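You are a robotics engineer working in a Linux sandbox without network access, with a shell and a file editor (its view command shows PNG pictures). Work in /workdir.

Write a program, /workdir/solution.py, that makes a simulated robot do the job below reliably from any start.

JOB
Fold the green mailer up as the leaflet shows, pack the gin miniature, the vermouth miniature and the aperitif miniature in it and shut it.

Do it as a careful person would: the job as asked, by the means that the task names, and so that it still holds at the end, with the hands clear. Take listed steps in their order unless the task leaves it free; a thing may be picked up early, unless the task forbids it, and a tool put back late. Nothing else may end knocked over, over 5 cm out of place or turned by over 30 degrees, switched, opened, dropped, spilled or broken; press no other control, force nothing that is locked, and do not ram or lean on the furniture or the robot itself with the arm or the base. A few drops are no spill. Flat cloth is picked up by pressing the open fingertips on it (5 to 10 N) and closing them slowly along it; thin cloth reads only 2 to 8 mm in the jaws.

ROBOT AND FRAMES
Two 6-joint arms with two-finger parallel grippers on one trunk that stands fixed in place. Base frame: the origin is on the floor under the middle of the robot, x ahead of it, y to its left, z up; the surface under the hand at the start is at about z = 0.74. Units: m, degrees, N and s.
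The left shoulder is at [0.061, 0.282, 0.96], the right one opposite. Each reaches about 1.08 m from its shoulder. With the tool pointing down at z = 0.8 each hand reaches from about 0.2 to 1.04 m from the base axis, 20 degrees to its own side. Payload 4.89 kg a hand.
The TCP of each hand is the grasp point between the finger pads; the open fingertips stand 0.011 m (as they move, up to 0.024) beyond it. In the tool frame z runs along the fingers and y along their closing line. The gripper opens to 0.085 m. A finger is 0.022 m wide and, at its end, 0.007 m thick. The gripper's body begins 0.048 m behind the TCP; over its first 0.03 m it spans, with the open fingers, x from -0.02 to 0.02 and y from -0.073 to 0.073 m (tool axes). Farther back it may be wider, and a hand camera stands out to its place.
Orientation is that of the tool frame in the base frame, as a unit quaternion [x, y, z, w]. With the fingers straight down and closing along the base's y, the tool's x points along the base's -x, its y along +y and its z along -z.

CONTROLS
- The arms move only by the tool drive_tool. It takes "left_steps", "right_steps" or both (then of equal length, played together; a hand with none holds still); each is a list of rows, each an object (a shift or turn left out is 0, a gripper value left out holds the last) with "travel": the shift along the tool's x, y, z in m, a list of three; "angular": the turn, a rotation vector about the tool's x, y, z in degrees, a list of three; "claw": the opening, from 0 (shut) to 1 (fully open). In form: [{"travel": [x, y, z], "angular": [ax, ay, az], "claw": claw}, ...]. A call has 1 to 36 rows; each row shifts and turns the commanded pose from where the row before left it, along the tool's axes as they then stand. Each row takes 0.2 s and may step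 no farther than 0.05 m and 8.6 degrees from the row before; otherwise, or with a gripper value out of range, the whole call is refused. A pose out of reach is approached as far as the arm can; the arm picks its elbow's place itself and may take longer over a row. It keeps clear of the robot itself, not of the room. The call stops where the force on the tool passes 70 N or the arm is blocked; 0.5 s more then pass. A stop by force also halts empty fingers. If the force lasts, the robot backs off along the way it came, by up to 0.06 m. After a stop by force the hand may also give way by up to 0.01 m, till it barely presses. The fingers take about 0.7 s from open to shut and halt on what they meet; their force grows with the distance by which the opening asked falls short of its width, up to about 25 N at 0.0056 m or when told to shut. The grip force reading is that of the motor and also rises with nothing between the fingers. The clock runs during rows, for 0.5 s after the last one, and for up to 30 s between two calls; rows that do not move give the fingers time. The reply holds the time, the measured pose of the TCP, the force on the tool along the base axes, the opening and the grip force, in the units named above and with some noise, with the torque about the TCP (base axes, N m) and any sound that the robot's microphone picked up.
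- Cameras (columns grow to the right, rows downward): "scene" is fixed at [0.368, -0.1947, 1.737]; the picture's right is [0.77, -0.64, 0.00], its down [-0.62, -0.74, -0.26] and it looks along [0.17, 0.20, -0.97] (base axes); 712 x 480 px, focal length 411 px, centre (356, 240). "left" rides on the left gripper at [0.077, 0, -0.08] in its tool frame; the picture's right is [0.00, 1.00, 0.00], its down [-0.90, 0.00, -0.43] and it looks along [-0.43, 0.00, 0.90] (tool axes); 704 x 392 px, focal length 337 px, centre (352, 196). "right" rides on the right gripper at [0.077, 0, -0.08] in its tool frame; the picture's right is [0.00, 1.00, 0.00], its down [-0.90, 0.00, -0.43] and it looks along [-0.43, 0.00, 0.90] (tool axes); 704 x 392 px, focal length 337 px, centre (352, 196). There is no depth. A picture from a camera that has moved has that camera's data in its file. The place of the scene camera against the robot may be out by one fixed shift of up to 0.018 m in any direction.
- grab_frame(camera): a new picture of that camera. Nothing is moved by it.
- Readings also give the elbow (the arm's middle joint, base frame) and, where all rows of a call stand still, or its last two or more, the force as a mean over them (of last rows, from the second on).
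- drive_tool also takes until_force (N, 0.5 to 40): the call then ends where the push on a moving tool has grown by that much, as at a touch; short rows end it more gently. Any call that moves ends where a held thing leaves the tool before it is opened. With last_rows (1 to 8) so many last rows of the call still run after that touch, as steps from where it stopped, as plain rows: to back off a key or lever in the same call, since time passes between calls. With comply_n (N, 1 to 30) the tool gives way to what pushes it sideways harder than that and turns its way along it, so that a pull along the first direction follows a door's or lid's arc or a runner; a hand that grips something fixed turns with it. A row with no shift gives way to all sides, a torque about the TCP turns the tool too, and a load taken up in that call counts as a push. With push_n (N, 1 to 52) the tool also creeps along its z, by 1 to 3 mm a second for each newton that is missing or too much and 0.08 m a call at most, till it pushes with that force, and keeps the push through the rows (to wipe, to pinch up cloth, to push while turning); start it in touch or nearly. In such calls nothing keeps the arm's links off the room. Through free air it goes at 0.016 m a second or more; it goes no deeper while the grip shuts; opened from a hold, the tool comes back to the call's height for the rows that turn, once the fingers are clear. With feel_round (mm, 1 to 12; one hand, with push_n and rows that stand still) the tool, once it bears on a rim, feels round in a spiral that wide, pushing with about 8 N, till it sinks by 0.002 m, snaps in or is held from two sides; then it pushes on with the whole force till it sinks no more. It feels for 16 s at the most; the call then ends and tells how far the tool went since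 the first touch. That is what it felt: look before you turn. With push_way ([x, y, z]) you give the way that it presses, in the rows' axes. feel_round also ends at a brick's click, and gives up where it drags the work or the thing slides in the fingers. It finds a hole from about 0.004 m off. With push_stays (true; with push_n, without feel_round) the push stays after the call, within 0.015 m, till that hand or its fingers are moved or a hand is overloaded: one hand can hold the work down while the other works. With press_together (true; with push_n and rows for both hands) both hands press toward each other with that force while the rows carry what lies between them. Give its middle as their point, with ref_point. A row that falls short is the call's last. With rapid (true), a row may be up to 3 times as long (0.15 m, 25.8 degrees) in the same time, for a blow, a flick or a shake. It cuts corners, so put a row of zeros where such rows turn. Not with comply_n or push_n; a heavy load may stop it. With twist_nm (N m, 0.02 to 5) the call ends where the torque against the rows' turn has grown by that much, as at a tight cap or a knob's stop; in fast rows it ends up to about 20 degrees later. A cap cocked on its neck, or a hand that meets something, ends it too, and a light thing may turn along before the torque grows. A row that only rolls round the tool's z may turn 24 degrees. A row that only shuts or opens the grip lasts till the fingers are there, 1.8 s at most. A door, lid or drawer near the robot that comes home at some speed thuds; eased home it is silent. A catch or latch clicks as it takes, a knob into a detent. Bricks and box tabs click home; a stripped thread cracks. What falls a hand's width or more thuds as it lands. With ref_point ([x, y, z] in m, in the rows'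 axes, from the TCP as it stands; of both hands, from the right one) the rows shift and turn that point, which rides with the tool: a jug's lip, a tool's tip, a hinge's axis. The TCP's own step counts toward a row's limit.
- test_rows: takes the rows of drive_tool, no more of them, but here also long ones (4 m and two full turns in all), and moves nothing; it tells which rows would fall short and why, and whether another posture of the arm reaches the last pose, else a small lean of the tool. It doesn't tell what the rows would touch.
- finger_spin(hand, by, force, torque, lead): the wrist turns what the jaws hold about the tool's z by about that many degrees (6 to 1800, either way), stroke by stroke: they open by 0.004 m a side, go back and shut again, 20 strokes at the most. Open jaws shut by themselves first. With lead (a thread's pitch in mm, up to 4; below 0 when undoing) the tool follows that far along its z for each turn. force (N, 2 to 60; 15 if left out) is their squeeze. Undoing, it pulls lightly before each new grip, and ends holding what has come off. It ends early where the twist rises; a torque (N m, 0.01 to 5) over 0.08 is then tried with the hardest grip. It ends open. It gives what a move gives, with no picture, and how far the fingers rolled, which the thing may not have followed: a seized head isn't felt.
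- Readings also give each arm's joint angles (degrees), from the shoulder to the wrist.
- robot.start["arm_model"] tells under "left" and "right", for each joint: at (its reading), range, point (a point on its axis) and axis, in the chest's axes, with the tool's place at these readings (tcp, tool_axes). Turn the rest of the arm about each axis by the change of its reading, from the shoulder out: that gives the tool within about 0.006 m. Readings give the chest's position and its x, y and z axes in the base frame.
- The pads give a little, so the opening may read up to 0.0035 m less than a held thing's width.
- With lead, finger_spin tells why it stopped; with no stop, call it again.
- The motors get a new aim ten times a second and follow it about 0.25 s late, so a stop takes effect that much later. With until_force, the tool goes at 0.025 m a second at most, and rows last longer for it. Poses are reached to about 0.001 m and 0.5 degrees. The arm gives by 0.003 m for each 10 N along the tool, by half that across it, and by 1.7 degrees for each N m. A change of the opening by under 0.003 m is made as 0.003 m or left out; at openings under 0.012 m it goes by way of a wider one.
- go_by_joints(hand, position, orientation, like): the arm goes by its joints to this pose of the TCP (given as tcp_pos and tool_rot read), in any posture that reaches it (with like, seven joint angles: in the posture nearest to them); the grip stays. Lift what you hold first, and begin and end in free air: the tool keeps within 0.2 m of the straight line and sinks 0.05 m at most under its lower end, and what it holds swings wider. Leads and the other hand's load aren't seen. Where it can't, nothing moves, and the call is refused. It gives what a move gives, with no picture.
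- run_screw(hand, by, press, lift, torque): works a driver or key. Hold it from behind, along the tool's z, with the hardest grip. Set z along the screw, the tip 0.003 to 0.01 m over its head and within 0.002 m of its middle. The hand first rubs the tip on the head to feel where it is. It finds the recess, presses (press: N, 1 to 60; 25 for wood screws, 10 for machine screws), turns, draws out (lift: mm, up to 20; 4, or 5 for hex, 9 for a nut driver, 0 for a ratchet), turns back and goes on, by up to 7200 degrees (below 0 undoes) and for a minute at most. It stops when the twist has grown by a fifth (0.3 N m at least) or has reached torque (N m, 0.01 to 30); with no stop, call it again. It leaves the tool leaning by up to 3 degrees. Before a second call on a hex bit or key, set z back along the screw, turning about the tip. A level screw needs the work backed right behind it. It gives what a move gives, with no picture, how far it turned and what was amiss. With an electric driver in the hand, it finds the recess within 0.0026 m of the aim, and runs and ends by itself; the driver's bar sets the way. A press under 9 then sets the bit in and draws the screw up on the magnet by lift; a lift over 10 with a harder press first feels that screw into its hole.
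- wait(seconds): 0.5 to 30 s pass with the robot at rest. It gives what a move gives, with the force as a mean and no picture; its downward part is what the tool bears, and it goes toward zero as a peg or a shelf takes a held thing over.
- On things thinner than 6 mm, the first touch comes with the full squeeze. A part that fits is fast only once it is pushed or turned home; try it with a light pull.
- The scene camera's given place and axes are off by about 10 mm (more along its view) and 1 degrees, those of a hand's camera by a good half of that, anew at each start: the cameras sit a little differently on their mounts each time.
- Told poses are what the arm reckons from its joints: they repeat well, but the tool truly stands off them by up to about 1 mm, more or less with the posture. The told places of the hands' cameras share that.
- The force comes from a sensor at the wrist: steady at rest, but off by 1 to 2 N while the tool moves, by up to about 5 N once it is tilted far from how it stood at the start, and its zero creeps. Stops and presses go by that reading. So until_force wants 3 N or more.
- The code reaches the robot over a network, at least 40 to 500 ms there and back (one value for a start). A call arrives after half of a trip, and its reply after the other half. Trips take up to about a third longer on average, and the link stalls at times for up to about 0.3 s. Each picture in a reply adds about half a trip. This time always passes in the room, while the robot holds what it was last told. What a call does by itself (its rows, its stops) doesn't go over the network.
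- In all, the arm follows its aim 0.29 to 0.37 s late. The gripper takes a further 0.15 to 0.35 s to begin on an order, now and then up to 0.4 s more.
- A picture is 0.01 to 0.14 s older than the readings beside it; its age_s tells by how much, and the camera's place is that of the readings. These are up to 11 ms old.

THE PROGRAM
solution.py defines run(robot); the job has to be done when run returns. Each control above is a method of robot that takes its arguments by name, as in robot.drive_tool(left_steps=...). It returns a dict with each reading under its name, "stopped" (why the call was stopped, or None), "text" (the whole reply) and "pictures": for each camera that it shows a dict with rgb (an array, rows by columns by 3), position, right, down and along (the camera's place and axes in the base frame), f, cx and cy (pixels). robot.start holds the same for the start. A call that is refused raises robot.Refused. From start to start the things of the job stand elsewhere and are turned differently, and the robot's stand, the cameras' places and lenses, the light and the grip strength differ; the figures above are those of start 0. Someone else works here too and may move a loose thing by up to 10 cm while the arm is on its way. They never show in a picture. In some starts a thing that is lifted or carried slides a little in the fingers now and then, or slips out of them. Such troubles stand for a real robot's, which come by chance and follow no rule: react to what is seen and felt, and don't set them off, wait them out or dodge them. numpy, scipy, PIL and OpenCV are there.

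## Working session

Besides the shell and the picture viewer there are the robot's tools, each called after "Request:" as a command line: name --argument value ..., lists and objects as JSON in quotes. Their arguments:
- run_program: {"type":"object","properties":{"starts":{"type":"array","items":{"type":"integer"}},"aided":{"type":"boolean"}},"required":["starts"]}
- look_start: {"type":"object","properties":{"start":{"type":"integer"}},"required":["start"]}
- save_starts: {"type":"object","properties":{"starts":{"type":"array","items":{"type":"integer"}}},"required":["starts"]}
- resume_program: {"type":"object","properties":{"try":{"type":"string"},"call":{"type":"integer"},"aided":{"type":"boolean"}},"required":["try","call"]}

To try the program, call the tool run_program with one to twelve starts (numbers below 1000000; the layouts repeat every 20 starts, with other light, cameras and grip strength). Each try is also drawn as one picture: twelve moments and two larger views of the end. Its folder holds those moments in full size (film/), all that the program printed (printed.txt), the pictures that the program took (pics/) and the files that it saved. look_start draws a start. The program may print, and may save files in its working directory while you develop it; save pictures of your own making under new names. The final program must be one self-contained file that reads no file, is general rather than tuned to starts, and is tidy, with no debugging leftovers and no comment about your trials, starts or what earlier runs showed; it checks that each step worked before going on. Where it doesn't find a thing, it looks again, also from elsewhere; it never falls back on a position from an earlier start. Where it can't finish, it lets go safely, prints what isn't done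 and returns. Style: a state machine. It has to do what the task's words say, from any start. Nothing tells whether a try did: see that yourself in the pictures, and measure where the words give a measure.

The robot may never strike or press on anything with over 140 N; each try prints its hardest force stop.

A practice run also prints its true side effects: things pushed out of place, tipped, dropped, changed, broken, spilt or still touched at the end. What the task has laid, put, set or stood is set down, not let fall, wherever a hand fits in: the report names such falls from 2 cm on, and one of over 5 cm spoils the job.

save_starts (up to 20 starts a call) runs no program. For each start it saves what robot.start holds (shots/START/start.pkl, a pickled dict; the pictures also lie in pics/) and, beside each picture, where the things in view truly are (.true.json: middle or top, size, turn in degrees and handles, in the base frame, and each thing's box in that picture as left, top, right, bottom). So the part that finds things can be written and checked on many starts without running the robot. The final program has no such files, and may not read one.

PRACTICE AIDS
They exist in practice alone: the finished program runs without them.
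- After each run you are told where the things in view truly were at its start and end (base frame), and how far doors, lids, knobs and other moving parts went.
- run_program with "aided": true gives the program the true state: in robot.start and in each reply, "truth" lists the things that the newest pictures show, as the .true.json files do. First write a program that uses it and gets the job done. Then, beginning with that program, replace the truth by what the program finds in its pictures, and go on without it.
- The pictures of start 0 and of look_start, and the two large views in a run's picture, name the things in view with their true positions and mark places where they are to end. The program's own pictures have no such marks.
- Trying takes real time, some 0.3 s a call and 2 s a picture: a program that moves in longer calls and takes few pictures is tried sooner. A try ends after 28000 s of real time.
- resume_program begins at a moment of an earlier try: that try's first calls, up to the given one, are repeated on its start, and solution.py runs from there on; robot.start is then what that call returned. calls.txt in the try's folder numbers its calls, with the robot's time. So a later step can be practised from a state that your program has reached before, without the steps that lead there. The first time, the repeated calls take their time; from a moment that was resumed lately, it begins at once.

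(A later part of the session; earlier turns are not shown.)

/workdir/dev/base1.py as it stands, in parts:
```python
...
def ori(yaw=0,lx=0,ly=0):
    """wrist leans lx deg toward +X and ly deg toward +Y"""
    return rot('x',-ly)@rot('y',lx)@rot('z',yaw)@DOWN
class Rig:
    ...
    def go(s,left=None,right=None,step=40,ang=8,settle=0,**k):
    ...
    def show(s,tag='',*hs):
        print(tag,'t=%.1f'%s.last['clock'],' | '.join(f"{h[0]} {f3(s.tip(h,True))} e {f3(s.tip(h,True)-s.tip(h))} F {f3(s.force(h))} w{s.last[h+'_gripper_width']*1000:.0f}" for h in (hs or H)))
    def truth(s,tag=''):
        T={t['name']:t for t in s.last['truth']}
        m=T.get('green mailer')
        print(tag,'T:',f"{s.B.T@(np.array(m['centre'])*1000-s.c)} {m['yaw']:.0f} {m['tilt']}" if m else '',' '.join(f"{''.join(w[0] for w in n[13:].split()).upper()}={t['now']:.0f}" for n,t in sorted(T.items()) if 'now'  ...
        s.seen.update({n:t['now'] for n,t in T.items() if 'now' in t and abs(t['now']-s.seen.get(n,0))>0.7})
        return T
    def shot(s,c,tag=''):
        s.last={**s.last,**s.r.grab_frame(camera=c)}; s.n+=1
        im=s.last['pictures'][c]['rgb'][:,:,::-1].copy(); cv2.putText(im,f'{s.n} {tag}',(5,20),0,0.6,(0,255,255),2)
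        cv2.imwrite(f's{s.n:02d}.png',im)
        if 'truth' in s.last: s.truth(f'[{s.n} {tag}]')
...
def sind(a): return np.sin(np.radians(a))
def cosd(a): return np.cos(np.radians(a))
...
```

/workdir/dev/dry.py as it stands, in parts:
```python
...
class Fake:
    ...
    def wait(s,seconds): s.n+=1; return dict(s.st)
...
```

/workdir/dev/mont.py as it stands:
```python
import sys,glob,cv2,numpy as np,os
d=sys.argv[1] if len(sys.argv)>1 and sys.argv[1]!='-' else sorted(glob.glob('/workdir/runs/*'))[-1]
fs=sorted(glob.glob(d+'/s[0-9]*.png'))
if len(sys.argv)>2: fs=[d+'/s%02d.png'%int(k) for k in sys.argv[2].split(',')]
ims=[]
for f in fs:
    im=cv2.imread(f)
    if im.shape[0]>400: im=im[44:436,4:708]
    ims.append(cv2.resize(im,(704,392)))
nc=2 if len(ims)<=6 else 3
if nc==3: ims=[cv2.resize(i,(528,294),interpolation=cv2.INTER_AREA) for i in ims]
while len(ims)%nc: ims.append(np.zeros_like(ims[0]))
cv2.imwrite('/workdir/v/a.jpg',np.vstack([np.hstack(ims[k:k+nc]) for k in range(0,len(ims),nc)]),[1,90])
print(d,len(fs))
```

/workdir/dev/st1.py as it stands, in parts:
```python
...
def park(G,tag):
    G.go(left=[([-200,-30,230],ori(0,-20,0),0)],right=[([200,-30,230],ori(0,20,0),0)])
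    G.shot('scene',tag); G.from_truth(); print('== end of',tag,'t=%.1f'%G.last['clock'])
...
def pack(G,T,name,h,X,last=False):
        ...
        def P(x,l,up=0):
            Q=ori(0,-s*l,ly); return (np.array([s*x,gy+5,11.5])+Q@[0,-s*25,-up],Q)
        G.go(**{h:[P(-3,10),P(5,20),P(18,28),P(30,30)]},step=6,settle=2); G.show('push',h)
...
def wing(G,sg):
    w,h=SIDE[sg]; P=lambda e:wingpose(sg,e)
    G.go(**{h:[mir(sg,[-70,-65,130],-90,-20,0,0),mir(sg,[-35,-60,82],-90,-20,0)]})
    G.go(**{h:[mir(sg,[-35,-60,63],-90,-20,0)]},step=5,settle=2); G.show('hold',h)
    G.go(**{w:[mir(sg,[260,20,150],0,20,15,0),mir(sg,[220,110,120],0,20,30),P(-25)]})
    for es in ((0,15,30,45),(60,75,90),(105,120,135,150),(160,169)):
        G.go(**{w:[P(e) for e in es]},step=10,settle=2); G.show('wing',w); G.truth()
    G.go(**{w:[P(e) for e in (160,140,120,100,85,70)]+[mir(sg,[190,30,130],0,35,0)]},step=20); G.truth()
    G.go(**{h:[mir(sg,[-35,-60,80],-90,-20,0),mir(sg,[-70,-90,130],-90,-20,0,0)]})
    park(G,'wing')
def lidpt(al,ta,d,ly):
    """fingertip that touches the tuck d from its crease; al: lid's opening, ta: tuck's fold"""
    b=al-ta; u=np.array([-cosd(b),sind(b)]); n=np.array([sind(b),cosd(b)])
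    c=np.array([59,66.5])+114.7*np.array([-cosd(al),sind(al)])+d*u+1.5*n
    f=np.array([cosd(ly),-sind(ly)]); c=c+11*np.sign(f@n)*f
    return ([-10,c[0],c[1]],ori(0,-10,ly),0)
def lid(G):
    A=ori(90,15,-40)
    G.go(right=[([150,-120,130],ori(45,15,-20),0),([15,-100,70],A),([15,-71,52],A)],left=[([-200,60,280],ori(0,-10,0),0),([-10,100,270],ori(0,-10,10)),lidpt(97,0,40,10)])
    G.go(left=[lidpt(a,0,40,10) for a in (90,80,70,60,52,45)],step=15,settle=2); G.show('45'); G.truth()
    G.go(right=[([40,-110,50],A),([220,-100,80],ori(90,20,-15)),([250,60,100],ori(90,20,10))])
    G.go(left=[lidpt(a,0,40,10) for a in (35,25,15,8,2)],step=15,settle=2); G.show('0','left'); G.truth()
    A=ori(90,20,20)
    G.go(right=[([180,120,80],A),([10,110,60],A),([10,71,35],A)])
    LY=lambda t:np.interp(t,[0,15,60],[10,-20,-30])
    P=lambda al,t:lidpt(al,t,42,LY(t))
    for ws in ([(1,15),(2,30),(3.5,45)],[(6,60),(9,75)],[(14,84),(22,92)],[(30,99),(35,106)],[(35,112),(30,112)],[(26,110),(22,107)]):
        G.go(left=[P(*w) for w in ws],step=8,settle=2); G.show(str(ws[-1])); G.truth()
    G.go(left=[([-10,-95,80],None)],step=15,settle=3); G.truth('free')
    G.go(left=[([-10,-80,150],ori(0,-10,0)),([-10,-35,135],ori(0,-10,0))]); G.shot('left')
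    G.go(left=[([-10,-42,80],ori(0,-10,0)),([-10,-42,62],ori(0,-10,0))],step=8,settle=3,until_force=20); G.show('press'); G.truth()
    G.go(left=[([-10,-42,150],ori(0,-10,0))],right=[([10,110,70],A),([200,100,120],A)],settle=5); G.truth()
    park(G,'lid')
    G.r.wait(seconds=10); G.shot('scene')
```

```bash
cd /workdir; sed -i 's/np.array(\[s\*x,gy+5,11.5\])/np.array([s*x,gy+5,13])/' dev/st1.py; dev/mk 'packall(G); wing(G,1); wing(G,-1); lid(G)'; cat dev/model.py; cat /tmp/h.py; cat dev/dry.py
```

```text
"""offline models: card, gripper, arm.  mm."""
import numpy as np, cv2
from scipy.spatial.transform import Rotation as Rot
def rect(x0,x1,y0,y1): return [(x0,y0),(x1,y0),(x1,y1),(x0,y1)]
PAN={'B':(None,None,None,rect(-93.4,93.4,-59,59)),
 'FW':('B',(0,-59),(0,-1),rect(-90,90,-124,-59)),
 'BW':('B',(0,59),(0,1),rect(-90,90,59,124)),
 'L':('BW',(0,124),(0,1),rect(-82,82,124,238.7)),
 'TF':('L',(0,238.7),(0,1),[(-76.5,238.7),(76.5,238.7),(76.5,278),(70.6,292),(56.5,298),(-56.5,298),(-70.6,292),(-76.5,278)])}
for n,s in (('R',1),('L',-1)):
    m=lambda P:[(s*x,y) for x,y in P]
    ear=[(90,62),(141,62.5),(144.5,66.5),(144.5,107),(120,120),(90,122)]
    PAN[n+'FE']=('FW',(s*90,0),(s,0),m([(x,-y) for x,y in ear]))
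    PAN[n+'BE']=('BW',(s*90,0),(s,0),m(ear))
    PAN[n+'OW']=('B',(s*93.4,0),(s,0),m(rect(93.4,158.4,-60.5,60.5)))
    PAN[n+'WT']=(n+'OW',(s*158.4,0),(s,0),m(rect(158.4,165,-57,57)))
    PAN[n+'IW']=(n+'WT',(s*165,0),(s,0),m([(165,-56.5),(228.5,-54),(228.5,54),(165,56.5)]))
    PAN[n+'LW']=('L',(s*82,0),(s,0),m([(82,127),(102,132),(117,144),(130,160),(137,175),(137,214),(125,230),(82,233)]))
def frames(A):
    F={}
    for n,(par,p,d,_) in PAN.items():
        if par is None: F[n]=(np.eye(3),np.array([0,0,1.5])); continue
        R0,t0=F[par]; p=np.array([*p,0.]); R=Rot.from_rotvec(np.cross([*d,0.],[0,0,1.])*np.radians(A.get(n,0))).as_matrix()
        F[n]=(R0@R,t0+R0@(p-R@p))
    return F
def polydist(P,q):
    P=np.array(P,float); a=P; b=np.roll(P,-1,0); e=b-a
    w=q[:,None]-a; t=np.clip((w*e).sum(2)/(e*e).sum(1),0,1)
    d=np.linalg.norm(w-t[...,None]*e,axis=2).min(1)
    c=e[:,0]*w[...,1]-e[:,1]*w[...,0]
    return np.where((c>=0).all(1)|(c<=0).all(1),0,d)
def prism(P,x0,x1,h):
    P=np.array(P,float); out=[]
    xs=np.linspace(x0,x1,int((x1-x0)/h)+2)
    for a,b in zip(P,np.roll(P,-1,0)):
        for t in np.linspace(0,1,int(np.linalg.norm(b-a)/h)+2): out+=[(x,*(a+t*(b-a))) for x in xs]
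    g=np.array([(y,z) for y in np.arange(P[:,0].min(),P[:,0].max(),h) for z in np.arange(P[:,1].min(),P[:,1].max(),h)])
    if len(g):
        g=g[polydist(P,g)==0]; out+=[(x,*v) for v in g for x in (x0,x1)]
    return np.array(out)
def bar(a,b,r):
    a=np.array(a,float); b=np.array(b,float); e=(b-a)/np.linalg.norm(b-a)*r; n=np.array([-e[1],e[0]])
    return [a-e,a-.7*e+.7*n,a+n,b+n,b+.7*e+.7*n,b+e,b+.7*e-.7*n,b-n,a-n,a-.7*e-.7*n]
_g={}
def grip(claw):
    """points in the tool frame with origin at the fingertip middle -> dict part: points"""
    k=round(claw,2)
    if k in _g: return _g[k]
    w=claw*42.7; J=np.array([w+7.5,-44.5]); S=np.array([13.2,J[1]-np.sqrt(57.5**2-(J[0]-13.2)**2)])
    a=np.arctan2(37,44)-np.arctan2(J[0]-S[0],J[1]-S[1]); D=S+[17.4,-6]; K=D+[31.5*np.cos(a)+3.7*np.sin(a),31.5*np.sin(a)-3.7*np.cos(a)]
    C=J+[18,-6.5]
    one={'pad':prism(rect(w,w+7.3,-37.5,0),-11,11,2),'fol':prism([(w+6,-7),(w+13.5,-8),(w+30.5,-48),(w+28,-56),(w+2,-48)],-12.5,12.5,2.5),
         'link':np.vstack([prism(bar(S,J,6),-19.5,19.5,3),prism(bar(C,K,6),-7,7,3),prism(bar(K,D,7),-11,11,4)])}
    out={n:np.vstack([p,p*[1,-1,1]]) for n,p in one.items()}
    z0=S[1]+8; th=np.linspace(0,2*np.pi,60)
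    out['body']=np.vstack([prism(rect(-38,38,z0-20,z0),-22,22,4)]+[np.c_[r*np.cos(th),r*1.05*np.sin(th),np.full(60,z)] for z,r in [(z0-5,30)]+[(z,38) for z in np.arange(z0-15,-230,-4)]])
    from_tcp=np.sqrt(57.5**2-(claw*42.6-5.7)**2)-33
    c=prism(rect(-21,21,-28,2),-16,16,4)@Rot.from_euler('y',-25.5,degrees=True).as_matrix().T+[77,0,-80-from_tcp]
    out['cam']=np.vstack([c,prism(rect(-12,12,-125-from_tcp,-110-from_tcp),35,80,4)])
    out['knob']=prism(rect(-25,25,-111-from_tcp,-69-from_tcp),-66,-30,4)
    _g[k]=out; return out
def clear(A,p,R,claw=0,lim=8):
    F=frames(A); res={}
    for part,P in grip(claw).items():
        W=P@R.T+p
        if W[:,2].min()<lim: res['table']=min(res.get('table',(99,'')),(round(W[:,2].min(),1),part))
        for n,(Rn,t) in F.items():
            q=(W-t)@Rn; q=q[abs(q[:,2])<lim+1.5]
            if not len(q): continue
            d=polydist(PAN[n][3],q[:,:2]); z=abs(q[:,2])-1.5
            d=np.where(d>0,np.hypot(d,np.maximum(z,0)),z).min()
            if d<lim: res[n]=min(res.get(n,(99,'')),(round(d,1),part))
    return ' '.join(f'{n}:{v[0]}{v[1][0]}' for n,v in res.items())
def ik(hand,tcp,R):
    """base frame mm -> joints, capsules; None if out of reach"""
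    M=np.diag([1,1 if hand=='right' else -1,1.]); p=M@tcp; zt=M@R[:,2]; xt=M@R[:,0]
    B=np.array([60,-420,960.]); W=p-242*zt-B
    q1=np.arctan2(W[1],W[0])-np.arcsin(134/np.hypot(*W[:2])); u=np.array([np.cos(q1),np.sin(q1),0]); v=np.array([-u[1],u[0],0]); z=np.array([0,0,1.])
    n=np.cross(v,zt); n/=np.linalg.norm(n); W2=W+100*n; a,h=W2@u,W2[2]; r=np.hypot(a,h)
    if r>816: return None
    q4=np.arccos((r*r-425**2-392**2)/(2*425*392)); q2=np.arctan2(a,h)-np.arctan2(392*np.sin(q4),425+392*np.cos(q4))
    q5=q2+q4+np.arctan2(-n[2],-n@u); q6=np.arccos(zt@v); q7=np.arctan2(np.cross(n,xt)@zt,n@xt)
    E=425*(np.sin(q2)*u+np.cos(q2)*z)
    caps=[(138*v,E+138*v,58),(E+190*v,E-30*v,60),(E+7*v,W2-127*v,45),(W2-160*v,W2,42),(W2+30*n,W,42),(W-30*zt,W+165*zt,42)]
    caps=[(M@(x+B),M@(y+B),rr) for x,y,rr in caps]
    return np.degrees([q1,q2,q4,q5,q6,q7]),caps,r
def capdist(A,B):
    t=np.linspace(0,1,12)[:,None]; best=(1e9,)
    for i,(a,b,r) in enumerate(A):
        P=a+t*(b-a)
        for j,(c,d,s) in enumerate(B):
            e=d-c; k=np.clip((P-c)@e/(e@e),0,1)[:,None]
            best=min(best,(np.linalg.norm(P-c-k*e,axis=1).min()-r-s,i,j))
    return best
def draw(items,fn='v/a.png',sc=1.3):
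    """items: list of (A,[(p,R,claw)..]); each drawn from the front, the side and above"""
    rows=[]
    for A,Gs in items:
        F=frames(A); row=[]
        for ax,org in (((0,2),(.5,.93)),((1,2),(.5,.93)),((0,1),(.5,.55))):
            im=np.full((340,460,3),255,np.uint8); f=lambda P:np.c_[460*org[0]+P[:,ax[0]]*sc*.8,340*org[1]-P[:,ax[1]]*sc*.8].astype(int)
            for p,R,c in Gs:
                for part,P in grip(c).items():
                    q=f(P@R.T+p); q=q[(q[:,0]>=0)&(q[:,0]<460)&(q[:,1]>=0)&(q[:,1]<340)]; im[q[:,1],q[:,0]]=(0,0,255) if part=='pad' else (140,140,140)
            for n,(Rn,t) in F.items(): cv2.polylines(im,[f(np.c_[PAN[n][3],np.zeros(len(PAN[n][3]))]@Rn.T+t)],True,(0,130,0),1,cv2.LINE_AA)
            row.append(im)
        rows.append(np.hstack(row))
    cv2.imwrite(fn,np.vstack(rows))
from scipy.spatial import cKDTree
_c={}
def cloud(claw,sub=4):
    k=(round(claw,2),sub)
    if k not in _c:
        P=np.vstack(list(grip(claw).values())); _,i=np.unique(np.round(P/sub),axis=0,return_index=True); _c[k]=P[i]
    return _c[k]
def cl(F,p,R,claw=0,ignore=(),lim=25,skip=0):
    """least distance to the card (skip: mm of fingertip left out)"""
    P=cloud(claw); W=P[P[:,2]<=-skip]@R.T+p; best=(lim,'')
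    for n,(Rn,t) in F.items():
        if n in ignore: continue
        q=(W-t)@Rn; Q=np.array(PAN[n][3]); q=q[(abs(q[:,2])<best[0]+1.5)&(q[:,:2]>Q.min(0)-best[0]).all(1)&(q[:,:2]<Q.max(0)+best[0]).all(1)]
        if not len(q): continue
        d=polydist(Q,q[:,:2]); z=abs(q[:,2])-1.5
        best=min(best,(round(float(np.where(d>0,np.hypot(d,np.maximum(z,0)),z).min()),1),n))
    return best
def tree(poses): return cKDTree(np.vstack([cloud(w[2] if len(w)>2 else 0,6)@w[1].T+w[0] for w in poses]))
def gg(T,p,R,claw=0): return round(float(min(40,T.query(cloud(claw,6)@R.T+p,distance_upper_bound=40)[0].min())),1)
import sys,os; sys.path.insert(0,'/workdir/dev'); sys.path.insert(0,'/workdir'); os.chdir('/tmp/dry')
from model import *
from solution import *
import builtins; print=builtins.print
"""dry run of solution.py on a perfect robot: reach and arm/arm distance"""
import sys,pickle,numpy as np
sys.path.insert(0,'/workdir/dev'); from model import *
from scipy.spatial import cKDTree
class Fake:
    class Refused(Exception): pass
    def __init__(s,x=551,y=15,yaw=-80):
        s.start=pickle.load(open('/workdir/shots/9/start.pkl','rb')); s.st=dict(s.start); s.n=0; s.t=0; s.claw={'left':1,'right':1}
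        s.start['truth']=s.st['truth']=[{'name':'green mailer','centre':[x/1e3,y/1e3,.741],'yaw':yaw,'tilt':0}]
    def drive_tool(s,left_steps=None,right_steps=None,**k):
        s.n+=1; S={'left':left_steps,'right':right_steps}; N=len(left_steps or right_steps); worst=(1e9,); gg=(99,); msg=set(); s.t+=N*.2+.8
        for i in range(N):
            C={}; P={}
            for h,rows in S.items():
                p=np.array(s.st[h+'_tcp_pos']); R=Rot.from_quat(s.st[h+'_tool_rot'])
                if rows:
                    r=rows[i]; p=p+R.apply(r.get('travel',[0,0,0])); R=R*Rot.from_rotvec(r.get('angular',[0,0,0]),degrees=True)
                    s.st[h+'_tcp_pos']=p; s.st[h+'_tool_rot']=R.as_quat()
                if rows: s.claw[h]=r.get('claw',s.claw[h])
                c=s.claw[h]; P[h]=(p*1000+R.as_matrix()[:,2]*(np.sqrt(57.5**2-(c*42.6-5.7)**2)-33),R,c)
                a=ik(h,p*1000,R.as_matrix())
                if a is None or a[2]>808: msg.add(h+' reach'); continue
                q=a[0]; C[h]=a[1]
                if abs(q[5])>165 or not 20<q[4]<160 or q[2]>160 or q[3]<-60: msg.add(h+' joint %s'%(np.round(q,-1),))
            if len(C)==2: worst=min(worst,capdist(C['left'],C['right'])+(i,))
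            if np.linalg.norm(P['left'][0]-P['right'][0])<300:
                Q={h:{n:R.apply(v[::5])+p for n,v in grip(c).items()} for h,(p,R,c) in P.items()}
                T=cKDTree(np.vstack(list(Q['right'].values()))); names=sum([[n]*len(v) for n,v in Q['right'].items()],[])
                for n,v in Q['left'].items():
                    d,j=T.query(v,distance_upper_bound=20); m=d.argmin()
                    if d[m]<20: gg=min(gg,(round(d[m]),n,names[j[m]],i))
        if worst[0]<25 or msg or gg[0]<20: print('call',s.n,'arms %.0f links %d,%d row %d'%worst if len(worst)>1 else '',list(msg)[:3],gg)
        s.st['clock']=s.t
        return dict(s.st)
    def grab_frame(s,camera): s.n+=1; return {'pictures':s.start['pictures'],'truth':s.st['truth']}
    def wait(s,seconds): s.n+=1; return dict(s.st)
if __name__=='__main__':
    import os; os.makedirs('/tmp/dry',exist_ok=True); os.chdir('/tmp/dry'); sys.path.insert(0,'/workdir'); import solution
    F=Fake(*map(float,sys.argv[1:])); solution.run(F); print('calls',F.n,'time %.0f'%F.t)
```

Request:
resume_program --try "031_start9" --call 137 --aided true

```text
start 9: the program ran to its end; ended at 556 s after 93 calls; force stops 0; side effects: none; picture: runs/036_start9/film.png
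truly, at the start (base frame, m): green mailer middle [0.551, 0.015, 0.741], turned -80.0 degrees; gin miniature middle [0.777, 0.257, 0.75], turned 93.0 degrees; green mailer inside top [0.555, 0.016, 0.743], turned -80.0 degrees; vermouth miniature middle [0.693, 0.346, 0.75], turned -60.0 degrees; aperitif miniature middle [0.698, -0.203, 0.75], turned -96.0 degrees; green mailer right inner wall middle [0.584, -0.179, 0.741], turned to 0.0 degrees (shut 90.0, open 0.0); green mailer right wall top middle [0.578, -0.144, 0.741], turned to 0.0 degrees (shut 90.0, open 0.0); green mailer right back ear middle [0.659, -0.084, 0.741], turned to 0.0 degrees (shut 90.0, open 0.0); green mailer right outer wall middle [0.572, -0.109, 0.741], turned to -0.0 degrees (shut 90.0, open 0.0); green mailer right lid wing middle [0.748, -0.059, 0.741], turned to 0.0 degrees (shut 90.0, open 0.0); green mailer left inner wall middle [0.517, 0.21, 0.741], turned to 0.0 degrees (shut 90.0, open 0.0); green mailer right front ear middle [0.482, -0.115, 0.741], turned to -0.0 degrees (shut 90.0, open 0.0); green mailer left wall top middle [0.523, 0.175, 0.741], turned to 0.0 degrees (shut 90.0, open 0.0); green mailer left back ear middle [0.62, 0.145, 0.741], turned to 0.0 degrees (shut 90.0, open 0.0); green mailer left outer wall middle [0.529, 0.139, 0.741], turned to -0.0 degrees (shut 90.0, open 0.0); green mailer back wall middle [0.641, 0.031, 0.741], turned to -0.0 degrees (shut 90.0, open 0.0)
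truly, at the end (base frame, m): green mailer middle [0.561, 0.019, 0.741], turned -79.0 degrees; gin miniature middle [0.576, -0.031, 0.753], turned 101.0 degrees; aperitif miniature middle [0.566, 0.02, 0.753], turned -79.0 degrees; green mailer right lid wing middle [0.573, -0.062, 0.819], turned to 90.1 degrees (shut 90.0, open 0.0); green mailer left lid wing middle [0.542, 0.1, 0.819], turned to 88.3 degrees (shut 90.0, open 0.0); green mailer right wall top middle [0.578, -0.069, 0.807], turned to 83.0 degrees (shut 90.0, open 0.0); green mailer left wall top middle [0.544, 0.108, 0.806], turned to 93.2 degrees (shut 90.0, open 0.0); green mailer tuck flap middle [0.497, 0.007, 0.879], turned to 15.3 degrees (shut 90.0, open 0.0); green mailer right outer wall middle [0.579, -0.073, 0.774], turned to 89.6 degrees (shut 90.0, open 0.0); green mailer right inner wall middle [0.578, -0.066, 0.775], turned to 96.3 degrees (shut 90.0, open 0.0); green mailer left outer wall middle [0.544, 0.111, 0.774], turned to 89.6 degrees (shut 90.0, open 0.0); green mailer left inner wall middle [0.545, 0.104, 0.774], turned to 86.2 degrees (shut 90.0, open 0.0); green mailer lid middle [0.571, 0.021, 0.838], turned to 55.2 degrees (shut 90.0, open 0.0); green mailer front wall middle [0.504, 0.008, 0.774], turned to 90.7 degrees (shut 90.0, open 0.0); green mailer back wall middle [0.619, 0.03, 0.774], turned to 91.2 degrees (shut 90.0, open 0.0)
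truly, parts that move: green mailer right inner wall turns from 90 (shut) to 0 (open) degrees: 0 at the start, 0 to 96.3 on the way, 96.3 at the end; green mailer right wall top turns from 90 (shut) to 0 (open) degrees: 0 at the start, 0 to 83.1 on the way, 83 at the end; green mailer right back ear turns from 90 (shut) to 0 (open) degrees: 0 at the start, 0 to 89.5 on the way, 89.5 at the end; green mailer right outer wall turns from 90 (shut) to 0 (open) degrees: -0 at the start, -0 to 89.6 on the way, 89.6 at the end; green mailer right lid wing turns from 90 (shut) to 0 (open) degrees: 0 at the start, 0 to 166.1 on the way, 90.1 at the end; green mailer left inner wall turns from 90 (shut) to 0 (open) degrees: 0 at the start, 0 to 86.3 on the way, 86.2 at the end; green mailer right front ear turns from 90 (shut) to 0 (open) degrees: -0 at the start, -0 to 89.5 on the way, 89.5 at the end; green mailer left wall top turns from 90 (shut) to 0 (open) degrees: 0 at the start, 0 to 94.3 on the way, 93.2 at the end
```

```bash
cd /workdir; dev/L | tail -90; python3 dev/mont.py
```

```text
[1 ] T: [561.  19. 741.] -77 0 LBE=90 LIW=86 LOW=90 LWT=93 RIW=96 ROW=90 RWT=83 TF=1
[2 ] T: [ 226.4 -228.2    1. ] -77 0 BW=89
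grip t=366.8 l 1.6,11.1,7.4 e 1.6,-0.9,-0.6 F -0.2,0.4,-0.6 w44
  tcp z 0.7694 28.6
up t=369.2 l 0.9,11.6,114.2 e 0.9,-0.4,-0.8 F -0.1,0.0,-1.8 w44
[3 ] T: [ 226.4 -228.2    1. ] -77 0 
down t=378.4 l 22.5,15.3,11.2 e 0.5,-1.7,0.7 F -0.1,-0.2,-1.1 w44
open t=379.9 l 22.6,15.4,12.5 e 0.6,-1.6,1.0 F 0.0,0.1,-0.1 w50
[4 ] T: [0. 0. 1.] -77 0 FW=89
push t=382.8 l 52.1,10.7,25.8 e 0.4,-2.0,1.0 F -0.4,0.6,-0.2 w50
[5 ] T: [0. 0. 1.] -77 0 RFE=90
    gin miniature [51.6  5.5 13. ] 103.0 0
    vermouth miniature [-288.9  202.2   10. ] -60.0 0
    aperitif miniature [250.1  96.2  10. ] -100.0 0
[6 ] T: [-217.2  277.8    1. ] -77 0 
grip t=397.4 l -0.9,12.5,7.7 e -0.9,0.5,-0.3 F -0.4,0.0,0.2 w44
  tcp z 0.7696 27.7
up t=399.7 l -0.8,12.7,114.2 e -0.8,0.7,-0.8 F -0.8,-0.2,-0.8 w44
[7 ] T: [-217.2  277.8    1. ] -77 0 
down t=411.0 l -21.4,15.2,11.5 e 0.6,-1.8,1.0 F -0.1,-0.1,-1.2 w44
open t=412.5 l -21.5,15.4,12.4 e 0.5,-1.6,0.9 F -0.2,0.0,-0.4 w50
[8 ] T: [0. 0. 1.] -77 0 
push t=415.4 l -51.4,11.7,25.5 e 0.2,-1.0,0.8 F 0.0,-0.3,-0.5 w50
[9 ] T: [0. 0. 1.] -77 0 
    gin miniature [51.6  5.5 13. ] 103.0 0
    vermouth miniature [-50.5   3.5  13. ] 103.0 0
    aperitif miniature [250.1  96.2  10. ] -100.0 0
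[10 ] T: [-192.6 -186.3    1. ] -77 0 LFE=90
grip t=427.8 r 0.7,-37.4,8.6 e 0.7,-1.4,0.6 F 0.4,-0.0,-0.3 w44
  tcp z 0.772 27.6
up t=430.1 r 0.5,-37.1,115.3 e 0.5,-1.1,0.3 F 0.1,-0.2,-1.6 w44
[11 ] T: [-192.6 -186.3    1. ] -77 0 
down t=438.0 r -0.2,-32.1,11.3 e -0.2,-1.1,0.8 F 0.2,1.0,-0.2 w44
open t=439.5 r -0.3,-32.0,11.9 e -0.3,-1.0,0.4 F 0.3,0.0,-0.5 w50
[12 ] T: [0. 0. 1.] -77 0 
[13 ] T: [0. 0. 1.] -77 0 
    gin miniature [51.6  5.5 13. ] 103.0 0
    vermouth miniature [-50.5   3.5  13. ] 103.0 0
    aperitif miniature [-0.8  5.3 13. ] -77.0 0
[14 pack] T: [0. 0. 1.] -77 0 
== end of pack t=445.5
hold t=451.1 l -35.6,-60.8,68.7 e -0.6,-0.8,5.7 F 0.3,-0.6,10.7 w0
wing t=457.2 r 118.1,41.5,108.3 e 0.9,-0.5,0.3 F 4.0,2.2,-0.6 w0
 T: [ 0.5 -2.2  2. ] -78 0 FW=91 L=8 RLW=23
wing t=459.9 r 93.3,21.7,108.2 e 2.3,-0.8,0.2 F 5.5,1.3,0.1 w0
 T: [ 0.5 -2.2  2. ] -78 0 RLW=78
wing t=462.6 r 55.2,31.0,108.1 e 0.7,-1.1,0.1 F 2.3,-1.0,1.6 w0
 T: [ 0.5 -2.2  1. ] -78 0 L=-2 RLW=151
wing t=465.0 r 47.1,41.9,107.6 e 0.4,-0.9,-0.4 F 0.6,-1.0,2.7 w0
 T: [ 0.5 -2.2  1. ] -78 0 L=-4 RLW=166
 T: [ 0.5 -2.2  1. ] -78 0 L=-2 RLW=90
[15 wing] T: [ 1.3 -3.4  1. ] -78 0 
== end of wing t=474.6
hold t=480.4 r 34.4,-61.9,68.5 e -0.6,-1.9,5.5 F 1.1,-6.5,13.3 w0
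wing t=485.6 l -117.8,41.7,109.1 e -0.6,-0.3,1.1 F 0.7,3.7,0.2 w0
 T: [-1.   0.2  1. ] -77 0 LLW=26 L=9
wing t=488.3 l -91.9,21.9,109.1 e -0.8,-0.6,1.1 F -3.2,2.2,0.3 w0
 T: [-1.   0.2  1. ] -77 0 LLW=82
wing t=491.0 l -54.7,30.9,109.3 e -0.2,-1.3,1.3 F -1.4,-0.3,-1.1 w0
 T: [-0.8  1.2  1. ] -77 0 LLW=145 L=-2
wing t=492.5 l -47.1,41.1,109.6 e -0.4,-1.8,1.6 F -1.1,-0.9,-1.4 w0
 T: [-0.8  1.2  1. ] -77 0 LLW=159 L=-4
 T: [-0.8  1.2  1. ] -77 0 LLW=84 L=-1
[16 wing] T: [-0.8  1.2  1. ] -77 0 
== end of wing t=501.2
45 t=509.0 l -10.3,-39.0,177.8 e -0.3,-0.5,2.7 F -0.2,1.9,5.9 w0 | r 14.2,-72.2,51.7 e -0.8,-1.2,-0.3 F 0.2,0.4,2.5 w0
 T: [0. 0. 5.] -77 4 LLW=85 LWT=94 L=29 TF=40
0 t=515.2 l -10.6,-107.8,77.2 e -0.6,-1.4,1.9 F 0.6,0.2,1.3 w0
 T: [0. 0. 1.] -77 0 LLW=89 LWT=93 L=80 TF=21
(3.5, 45) t=520.8 l -10.3,-99.6,44.3 e -0.3,-1.8,2.4 F -0.5,-2.0,3.6 w0 | r 9.2,69.9,34.4 e -0.8,-1.1,-0.6 F 1.1,-0.2,-1.0 w0
 T: [0.2 1.  1. ] -77 0 BW=91 L=87 TF=34
(9, 75) t=522.6 l -10.0,-86.1,43.2 e 0.0,-3.9,2.0 F 0.7,-6.8,3.8 w0 | r 9.9,72.0,34.6 e -0.1,1.0,-0.4 F 1.9,5.6,-1.9 w0
 T: [-0.1  4.1  1. ] -78 0 TF=45
(22, 92) t=524.7 l -10.1,-73.7,66.7 e -0.1,-1.0,1.7 F -0.0,-0.9,-0.1 w0 | r 9.4,70.6,34.4 e -0.6,-0.4,-0.6 F 2.6,1.8,-0.5 w0
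 T: [-0.3  3.1  1. ] -79 0 L=86 TF=25
(35, 106) t=526.6 l -10.3,-60.7,88.6 e -0.3,-1.1,1.0 F -0.4,-0.4,0.3 w0 | r 9.3,70.4,34.2 e -0.7,-0.6,-0.8 F 2.2,0.9,-1.0 w0
 T: [-0.3  3.1  1. ] -79 0 L=79 TF=23
(30, 112) t=528.3 l -10.3,-58.4,77.9 e -0.3,-1.2,0.9 F -0.4,-0.2,0.3 w0 | r 9.2,70.3,34.1 e -0.8,-0.7,-0.9 F 1.3,0.4,-0.8 w0
 T: [-0.3  3.1  1. ] -79 0 L=84
(22, 107) t=529.8 l -10.2,-63.4,65.4 e -0.2,-1.4,3.2 F 0.1,0.2,4.8 w0 | r 9.2,70.2,34.0 e -0.8,-0.8,-1.0 F 1.6,0.4,-1.6 w0
 T: [-0.5  2.2  2. ] -79 0 L=87 TF=29
free T: [-0.5  2.2  1. ] -79 0 L=79 TF=23
[17 ] T: [-0.5  2.2  1. ] -79 0 L=55 TF=21
press t=538.2 l -10.9,-43.4,68.8 e -0.9,-1.4,6.8 F -1.2,-2.2,14.1 w0 | r 9.1,70.1,34.3 e -0.9,-0.9,-0.7 F 1.5,0.7,-1.6 w0
 T: [-0.5  2.2  1. ] -79 0 L=88 TF=15
 T: [-0.5  2.2  1. ] -79 0 L=55
[18 lid] T: [-0.5  2.2  1. ] -79 0 
== end of lid t=544.6
[19 ] T: [0. 0. 1.] -79 0 
/workdir/runs/036_start9 19
```

```bash
cd /workdir; python3 dev/mont.py - 13,16,17,18; grep -n "" runs/036_start9/calls.txt | sed -n '60,100p' | cut -c1-120; cut -c1-200 runs/035_start9/log.txt | tail -30
```

```text
/workdir/runs/036_start9 4
60:60 184.6 s drive_tool
61:61 187.9 s drive_tool
62:62 189.2 s drive_tool
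63:63 192.4 s drive_tool
64:64 192.5 s grab_frame
65:65 196.3 s drive_tool
66:66 197.8 s drive_tool
67:67 202.2 s drive_tool
68:68 205.1 s drive_tool
69:69 208.0 s drive_tool
70:70 212.1 s drive_tool
71:71 214.4 s drive_tool
72:72 217.2 s drive_tool
73:73 219.7 s drive_tool
74:74 221.4 s drive_tool
75:75 223.7 s drive_tool
76:76 226.6 s drive_tool
77:77 229.5 s drive_tool
78:78 232.3 s drive_tool
79:79 234.8 s drive_tool
80:80 234.9 s grab_frame
81:81 242.9 s drive_tool
82:82 244.4 s drive_tool
83:83 246.3 s drive_tool
84:84 246.5 s grab_frame
85:85 249.5 s drive_tool
86:86 252.8 s drive_tool
87:87 255.1 s drive_tool
88:88 256.6 s drive_tool
89:89 258.1 s drive_tool
90:90 259.6 s drive_tool
91:91 261.2 s drive_tool
92:92 262.7 s drive_tool
93:93 264.8 s drive_tool
94:94 266.7 s drive_tool
95:95 268.4 s drive_tool
96:96 270.9 s drive_tool
97:97 273.5 s drive_tool
98:98 275.4 s drive_tool
99:99 277.5 s drive_tool
100:100 277.6 s grab_frame
[1 ] T: [556.  10. 741.] -74 0 LIW=86 LLW=92 LOW=90 LWT=93 RBE=90 RIW=96 RLW=94 ROW=90 RWT=83 TF=1
45 t=519.2 l -10.3,-39.3,175.4 e -0.3,-0.8,0.4 F 0.4,1.4,0.9 w0 | r 13.8,-72.5,53.2 e -1.2,-1.5,1.2 F 0.1,-0.1,2.2 w0
 T: [-0.3 -1.   1. ] -74 0 FW=91 L=42 TF=3
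0 t=525.4 l -9.8,-108.3,79.3 e 0.2,-1.9,4.0 F 0.2,-0.5,7.3 w0
 T: [-0.3 -1.  11. ] -74 9 L=77 TF=29
(3.5, 45) t=531.0 l -9.9,-100.1,43.3 e 0.1,-2.3,1.4 F -1.3,-2.0,2.6 w0 | r 8.8,70.1,35.3 e -1.2,-0.9,0.3 F 1.8,2.6,-1.0 w0
 T: [-0.4  2.2  1. ] -74 0 BW=91 LBE=90 TF=62
(9, 75) t=532.8 l -10.2,-84.8,41.7 e -0.2,-2.6,0.5 F -0.8,-3.3,-0.1 w0 | r 8.7,70.4,35.3 e -1.3,-0.6,0.3 F 1.7,2.9,-1.2 w0
 T: [-0.4  2.2  1. ] -75 0 L=74 TF=79
(22, 92) t=534.9 l -9.8,-74.6,65.4 e 0.2,-2.0,0.4 F -1.2,-3.1,0.0 w0 | r 8.7,70.2,35.3 e -1.3,-0.8,0.3 F 2.0,2.5,-1.0 w0
 T: [-0.4  2.2  1. ] -75 0 L=61 TF=93
(35, 106) t=536.8 l -10.3,-61.3,88.0 e -0.3,-1.7,0.4 F -0.1,-3.3,-0.2 w0 | r 8.7,70.1,35.5 e -1.3,-0.9,0.5 F 1.3,2.2,-0.4 w0
 T: [-0.4  2.2  1. ] -75 0 L=49 TF=104
(30, 112) t=538.5 l -10.1,-58.9,77.5 e -0.1,-1.7,0.6 F -0.1,-2.1,-0.3 w0 | r 8.7,70.2,35.5 e -1.3,-0.8,0.5 F 1.3,2.6,-0.4 w0
 T: [-0.4  2.2  1. ] -75 0 L=53 TF=109
(18, 105) t=540.5 l -9.2,-64.4,59.8 e 0.8,-1.0,5.2 F 0.9,-2.2,9.9 w0 | r 8.7,70.0,35.5 e -1.3,-1.0,0.5 F 1.3,2.5,-0.6 w0
 T: [-0.4  2.2  1. ] -75 0 L=62 TF=106
free T: [-0.7  1.2  1. ] -75 0 FW=90 TF=105
[2 ] T: [-0.7  1.2  1. ] -75 0 
  OFF left [-0.3  0.2 25.1] 
press t=547.6 l -10.3,-41.8,89.1 e -0.3,0.2,25.1 F -11.1,-3.3,57.0 w0 | r 8.5,69.8,35.5 e -1.5,-1.2,0.5 F 2.0,2.6,-2.4 w0
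 T: [-0.7  1.2  1. ] -75 0 BW=90 FW=89 LLW=90 L=78 TF=99
 T: [-0.7  1.2  1. ] -75 0 LLW=91
[3 lid] T: [-0.7  1.2  1. ] -75 0 
== end of lid t=553.9
[4 ] T: [0. 0. 1.] -75 0 
```

View /workdir/v/a.jpg

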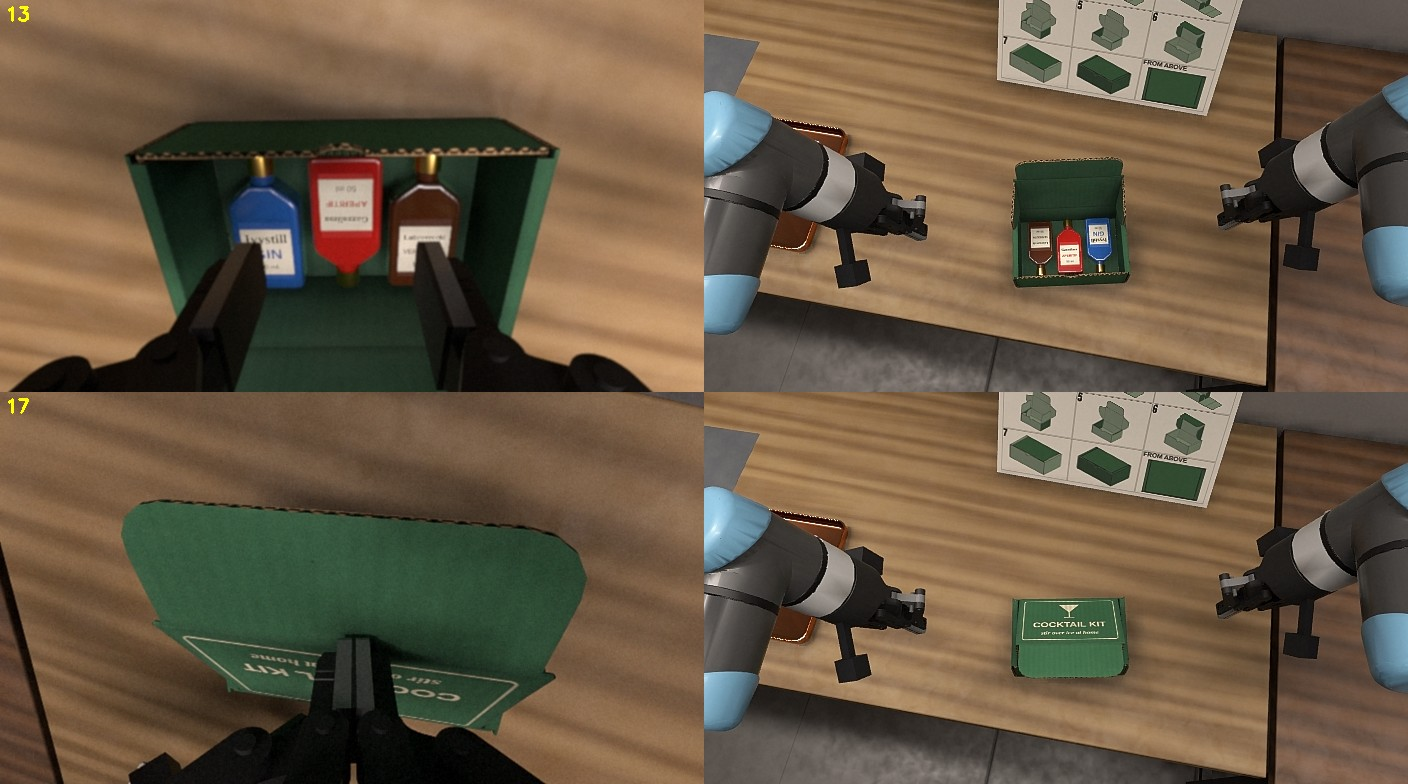

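```bash
cd /workdir; awk '$2>440 && $2<505' runs/036_start9/calls.txt | tr '\n' ';'
python3 - <<'E'
s=open('dev/st1.py').read()
s=s.replace('(105,120,135,150),(160,169))','(105,120,135,150),(160,170,180))')
i=s.index('def lid(G):')
s=s[:i]+'''def lid(G):
    A=ori(90,15,-40); X=-25
    def T(al,ta,d,ly=5):
        w=lidpt(al,ta,d,ly); return ([X,w[0][1],w[0][2]],ori(0,-12,ly),0)
    G.go(right=[([150,-120,130],ori(45,15,-20),0),([15,-100,70],A),([15,-71,56],A)],left=[([-200,60,280],ori(0,-10,0),0),([X,100,270],ori(0,-10,10)),T(97,0,40,10)])
    G.go(left=[T(a,0,40,10) for a in (90,80,70)],step=15,settle=2); G.show('70'); G.truth()
    G.go(left=[T(a,0,40,10) for a in (60,52,45)],step=15,settle=2); G.show('45'); G.truth()
    G.go(right=[([40,-110,50],A),([220,-100,80],ori(90,20,-15)),([250,60,100],ori(90,20,10))])
    G.go(left=[T(a,0,42) for a in (35,25,15,8,2)],step=15,settle=2); G.show('0','left'); G.truth()
    A=ori(90,20,20)
    G.go(right=[([180,120,80],A),([X+10,110,60],A),([X+10,69,30],A)])
    G.go(left=[T(2,15,45),T(2,30,48),T(2,43,50)],step=8,settle=2); G.show('bend'); G.truth()
    def E(y,z,ly=0): return ([X,y-11*cosd(ly),z+11*sind(ly)],ori(0,-12,ly),0)
    G.go(left=[T(2,43,58),E(-106,33,5)],step=5,settle=2); G.show('edge'); G.truth()
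    for ws in ([(-94,42,0)],[(-80,55,0)],[(-68,71,-5),(-64,75,-8)],[(-52,77,-12)],[(-52,65,-12)]):
        G.go(left=[E(*w) for w in ws],step=5,settle=2); G.show(str(ws[-1])); G.truth()
    G.shot('left')
    def Lp(al,s=92):
        c=np.array([59,66.5])+s*np.array([-cosd(al),sind(al)])+1.5*np.array([sind(al),cosd(al)])
        return ([40,c[0]+7,c[1]],ori(90,22,15),0)
    G.go(right=[([X+10,110,60],A),([60,100,170],A),Lp(58)])
    for a in (40,30,20):
        G.go(right=[Lp(a)],step=8,settle=2); G.show(str(a)); G.truth()
    G.go(left=[E(-56,76,-12),E(-90,85,-12),([-150,-120,130],ori(0,-15,-10))],step=15); G.truth()
    G.go(right=[Lp(12),Lp(6)],step=8,settle=2); G.show('6'); G.truth()
    G.go(right=[Lp(-6)],step=4,settle=3,until_force=20); G.show('press'); G.truth()
    G.go(right=[Lp(20),([150,0,150],ori(90,22,0))],settle=5,step=10); G.truth()
    park(G,'lid')
    G.r.wait(seconds=10); G.shot('scene')
'''
open('dev/st1.py','w').write(s)
E
dev/mk 'G.from_truth(); wing(G,1); wing(G,-1); lid(G)'; python3 dev/dry.py 561 19 -78
```

```text
184 441.6 s drive_tool;185 441.7 s grab_frame;186 444.1 s drive_tool;187 445.5 s drive_tool;188 445.6 s grab_frame;189 449.2 s drive_tool;190 451.1 s drive_tool;191 454.5 s drive_tool;192 457.2 s drive_tool;193 459.9 s drive_tool;194 462.6 s drive_tool;195 465.0 s drive_tool;196 470.1 s drive_tool;197 471.4 s drive_tool;198 474.6 s drive_tool;199 474.7 s grab_frame;200 478.4 s drive_tool;201 480.4 s drive_tool;202 482.9 s drive_tool;203 485.6 s drive_tool;204 488.3 s drive_tool;205 491.0 s drive_tool;206 492.5 s drive_tool;207 496.8 s drive_tool;208 498.1 s drive_tool;209 501.2 s drive_tool;210 501.4 s grab_frame;calls 48 time 112
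```

Request:
resume_program --try "036_start9" --call 188 --aided true

```text
start 9: the program ran to its end; ended at 569 s after 48 calls; force stops 0; side effects: none; picture: runs/037_start9/film.png
truly, at the start (base frame, m): green mailer middle [0.551, 0.015, 0.741], turned -80.0 degrees; gin miniature middle [0.777, 0.257, 0.75], turned 93.0 degrees; green mailer inside top [0.555, 0.016, 0.743], turned -80.0 degrees; vermouth miniature middle [0.693, 0.346, 0.75], turned -60.0 degrees; aperitif miniature middle [0.698, -0.203, 0.75], turned -96.0 degrees; green mailer right inner wall middle [0.584, -0.179, 0.741], turned to 0.0 degrees (shut 90.0, open 0.0); green mailer right wall top middle [0.578, -0.144, 0.741], turned to 0.0 degrees (shut 90.0, open 0.0); green mailer right back ear middle [0.659, -0.084, 0.741], turned to 0.0 degrees (shut 90.0, open 0.0); green mailer right outer wall middle [0.572, -0.109, 0.741], turned to -0.0 degrees (shut 90.0, open 0.0); green mailer right lid wing middle [0.748, -0.059, 0.741], turned to 0.0 degrees (shut 90.0, open 0.0); green mailer left inner wall middle [0.517, 0.21, 0.741], turned to 0.0 degrees (shut 90.0, open 0.0); green mailer right front ear middle [0.482, -0.115, 0.741], turned to -0.0 degrees (shut 90.0, open 0.0); green mailer left wall top middle [0.523, 0.175, 0.741], turned to 0.0 degrees (shut 90.0, open 0.0); green mailer left back ear middle [0.62, 0.145, 0.741], turned to 0.0 degrees (shut 90.0, open 0.0); green mailer left outer wall middle [0.529, 0.139, 0.741], turned to -0.0 degrees (shut 90.0, open 0.0); green mailer back wall middle [0.641, 0.031, 0.741], turned to -0.0 degrees (shut 90.0, open 0.0)
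truly, at the end (base frame, m): green mailer middle [0.56, 0.02, 0.741], turned -76.0 degrees; gin miniature middle [0.577, -0.03, 0.753], turned 104.0 degrees; aperitif miniature middle [0.564, 0.021, 0.753], turned -76.0 degrees; green mailer right lid wing middle [0.576, -0.061, 0.819], turned to 90.5 degrees (shut 90.0, open 0.0); green mailer left lid wing middle [0.536, 0.098, 0.819], turned to 89.9 degrees (shut 90.0, open 0.0); green mailer right wall top middle [0.582, -0.068, 0.807], turned to 83.0 degrees (shut 90.0, open 0.0); green mailer left wall top middle [0.538, 0.107, 0.806], turned to 92.9 degrees (shut 90.0, open 0.0); green mailer tuck flap middle [0.497, 0.004, 0.879], turned to 17.4 degrees (shut 90.0, open 0.0); green mailer right outer wall middle [0.583, -0.071, 0.774], turned to 89.6 degrees (shut 90.0, open 0.0); green mailer left outer wall middle [0.537, 0.11, 0.774], turned to 89.6 degrees (shut 90.0, open 0.0); green mailer right inner wall middle [0.581, -0.064, 0.775], turned to 96.3 degrees (shut 90.0, open 0.0); green mailer left inner wall middle [0.539, 0.103, 0.774], turned to 86.4 degrees (shut 90.0, open 0.0); green mailer lid middle [0.57, 0.022, 0.839], turned to 55.1 degrees (shut 90.0, open 0.0); green mailer front wall middle [0.503, 0.005, 0.774], turned to 90.7 degrees (shut 90.0, open 0.0); green mailer back wall middle [0.616, 0.034, 0.774], turned to 91.1 degrees (shut 90.0, open 0.0)
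truly, parts that move: green mailer right inner wall turns from 90 (shut) to 0 (open) degrees: 0 at the start, 0 to 96.3 on the way, 96.3 at the end; green mailer right wall top turns from 90 (shut) to 0 (open) degrees: 0 at the start, 0 to 83.1 on the way, 83 at the end; green mailer right back ear turns from 90 (shut) to 0 (open) degrees: 0 at the start, 0 to 89.5 on the way, 89.5 at the end; green mailer right outer wall turns from 90 (shut) to 0 (open) degrees: -0 at the start, -0 to 89.6 on the way, 89.6 at the end; green mailer right lid wing turns from 90 (shut) to 0 (open) degrees: 0 at the start, 0 to 172 on the way, 90.5 at the end; green mailer left inner wall turns from 90 (shut) to 0 (open) degrees: 0 at the start, 0 to 86.4 on the way, 86.4 at the end; green mailer right front ear turns from 90 (shut) to 0 (open) degrees: -0 at the start, -0 to -0 on the way, -0 at the end; green mailer left wall top turns from 90 (shut) to 0 (open) degrees: 0 at the start, 0 to 93.2 on the way, 92.9 at the end
```

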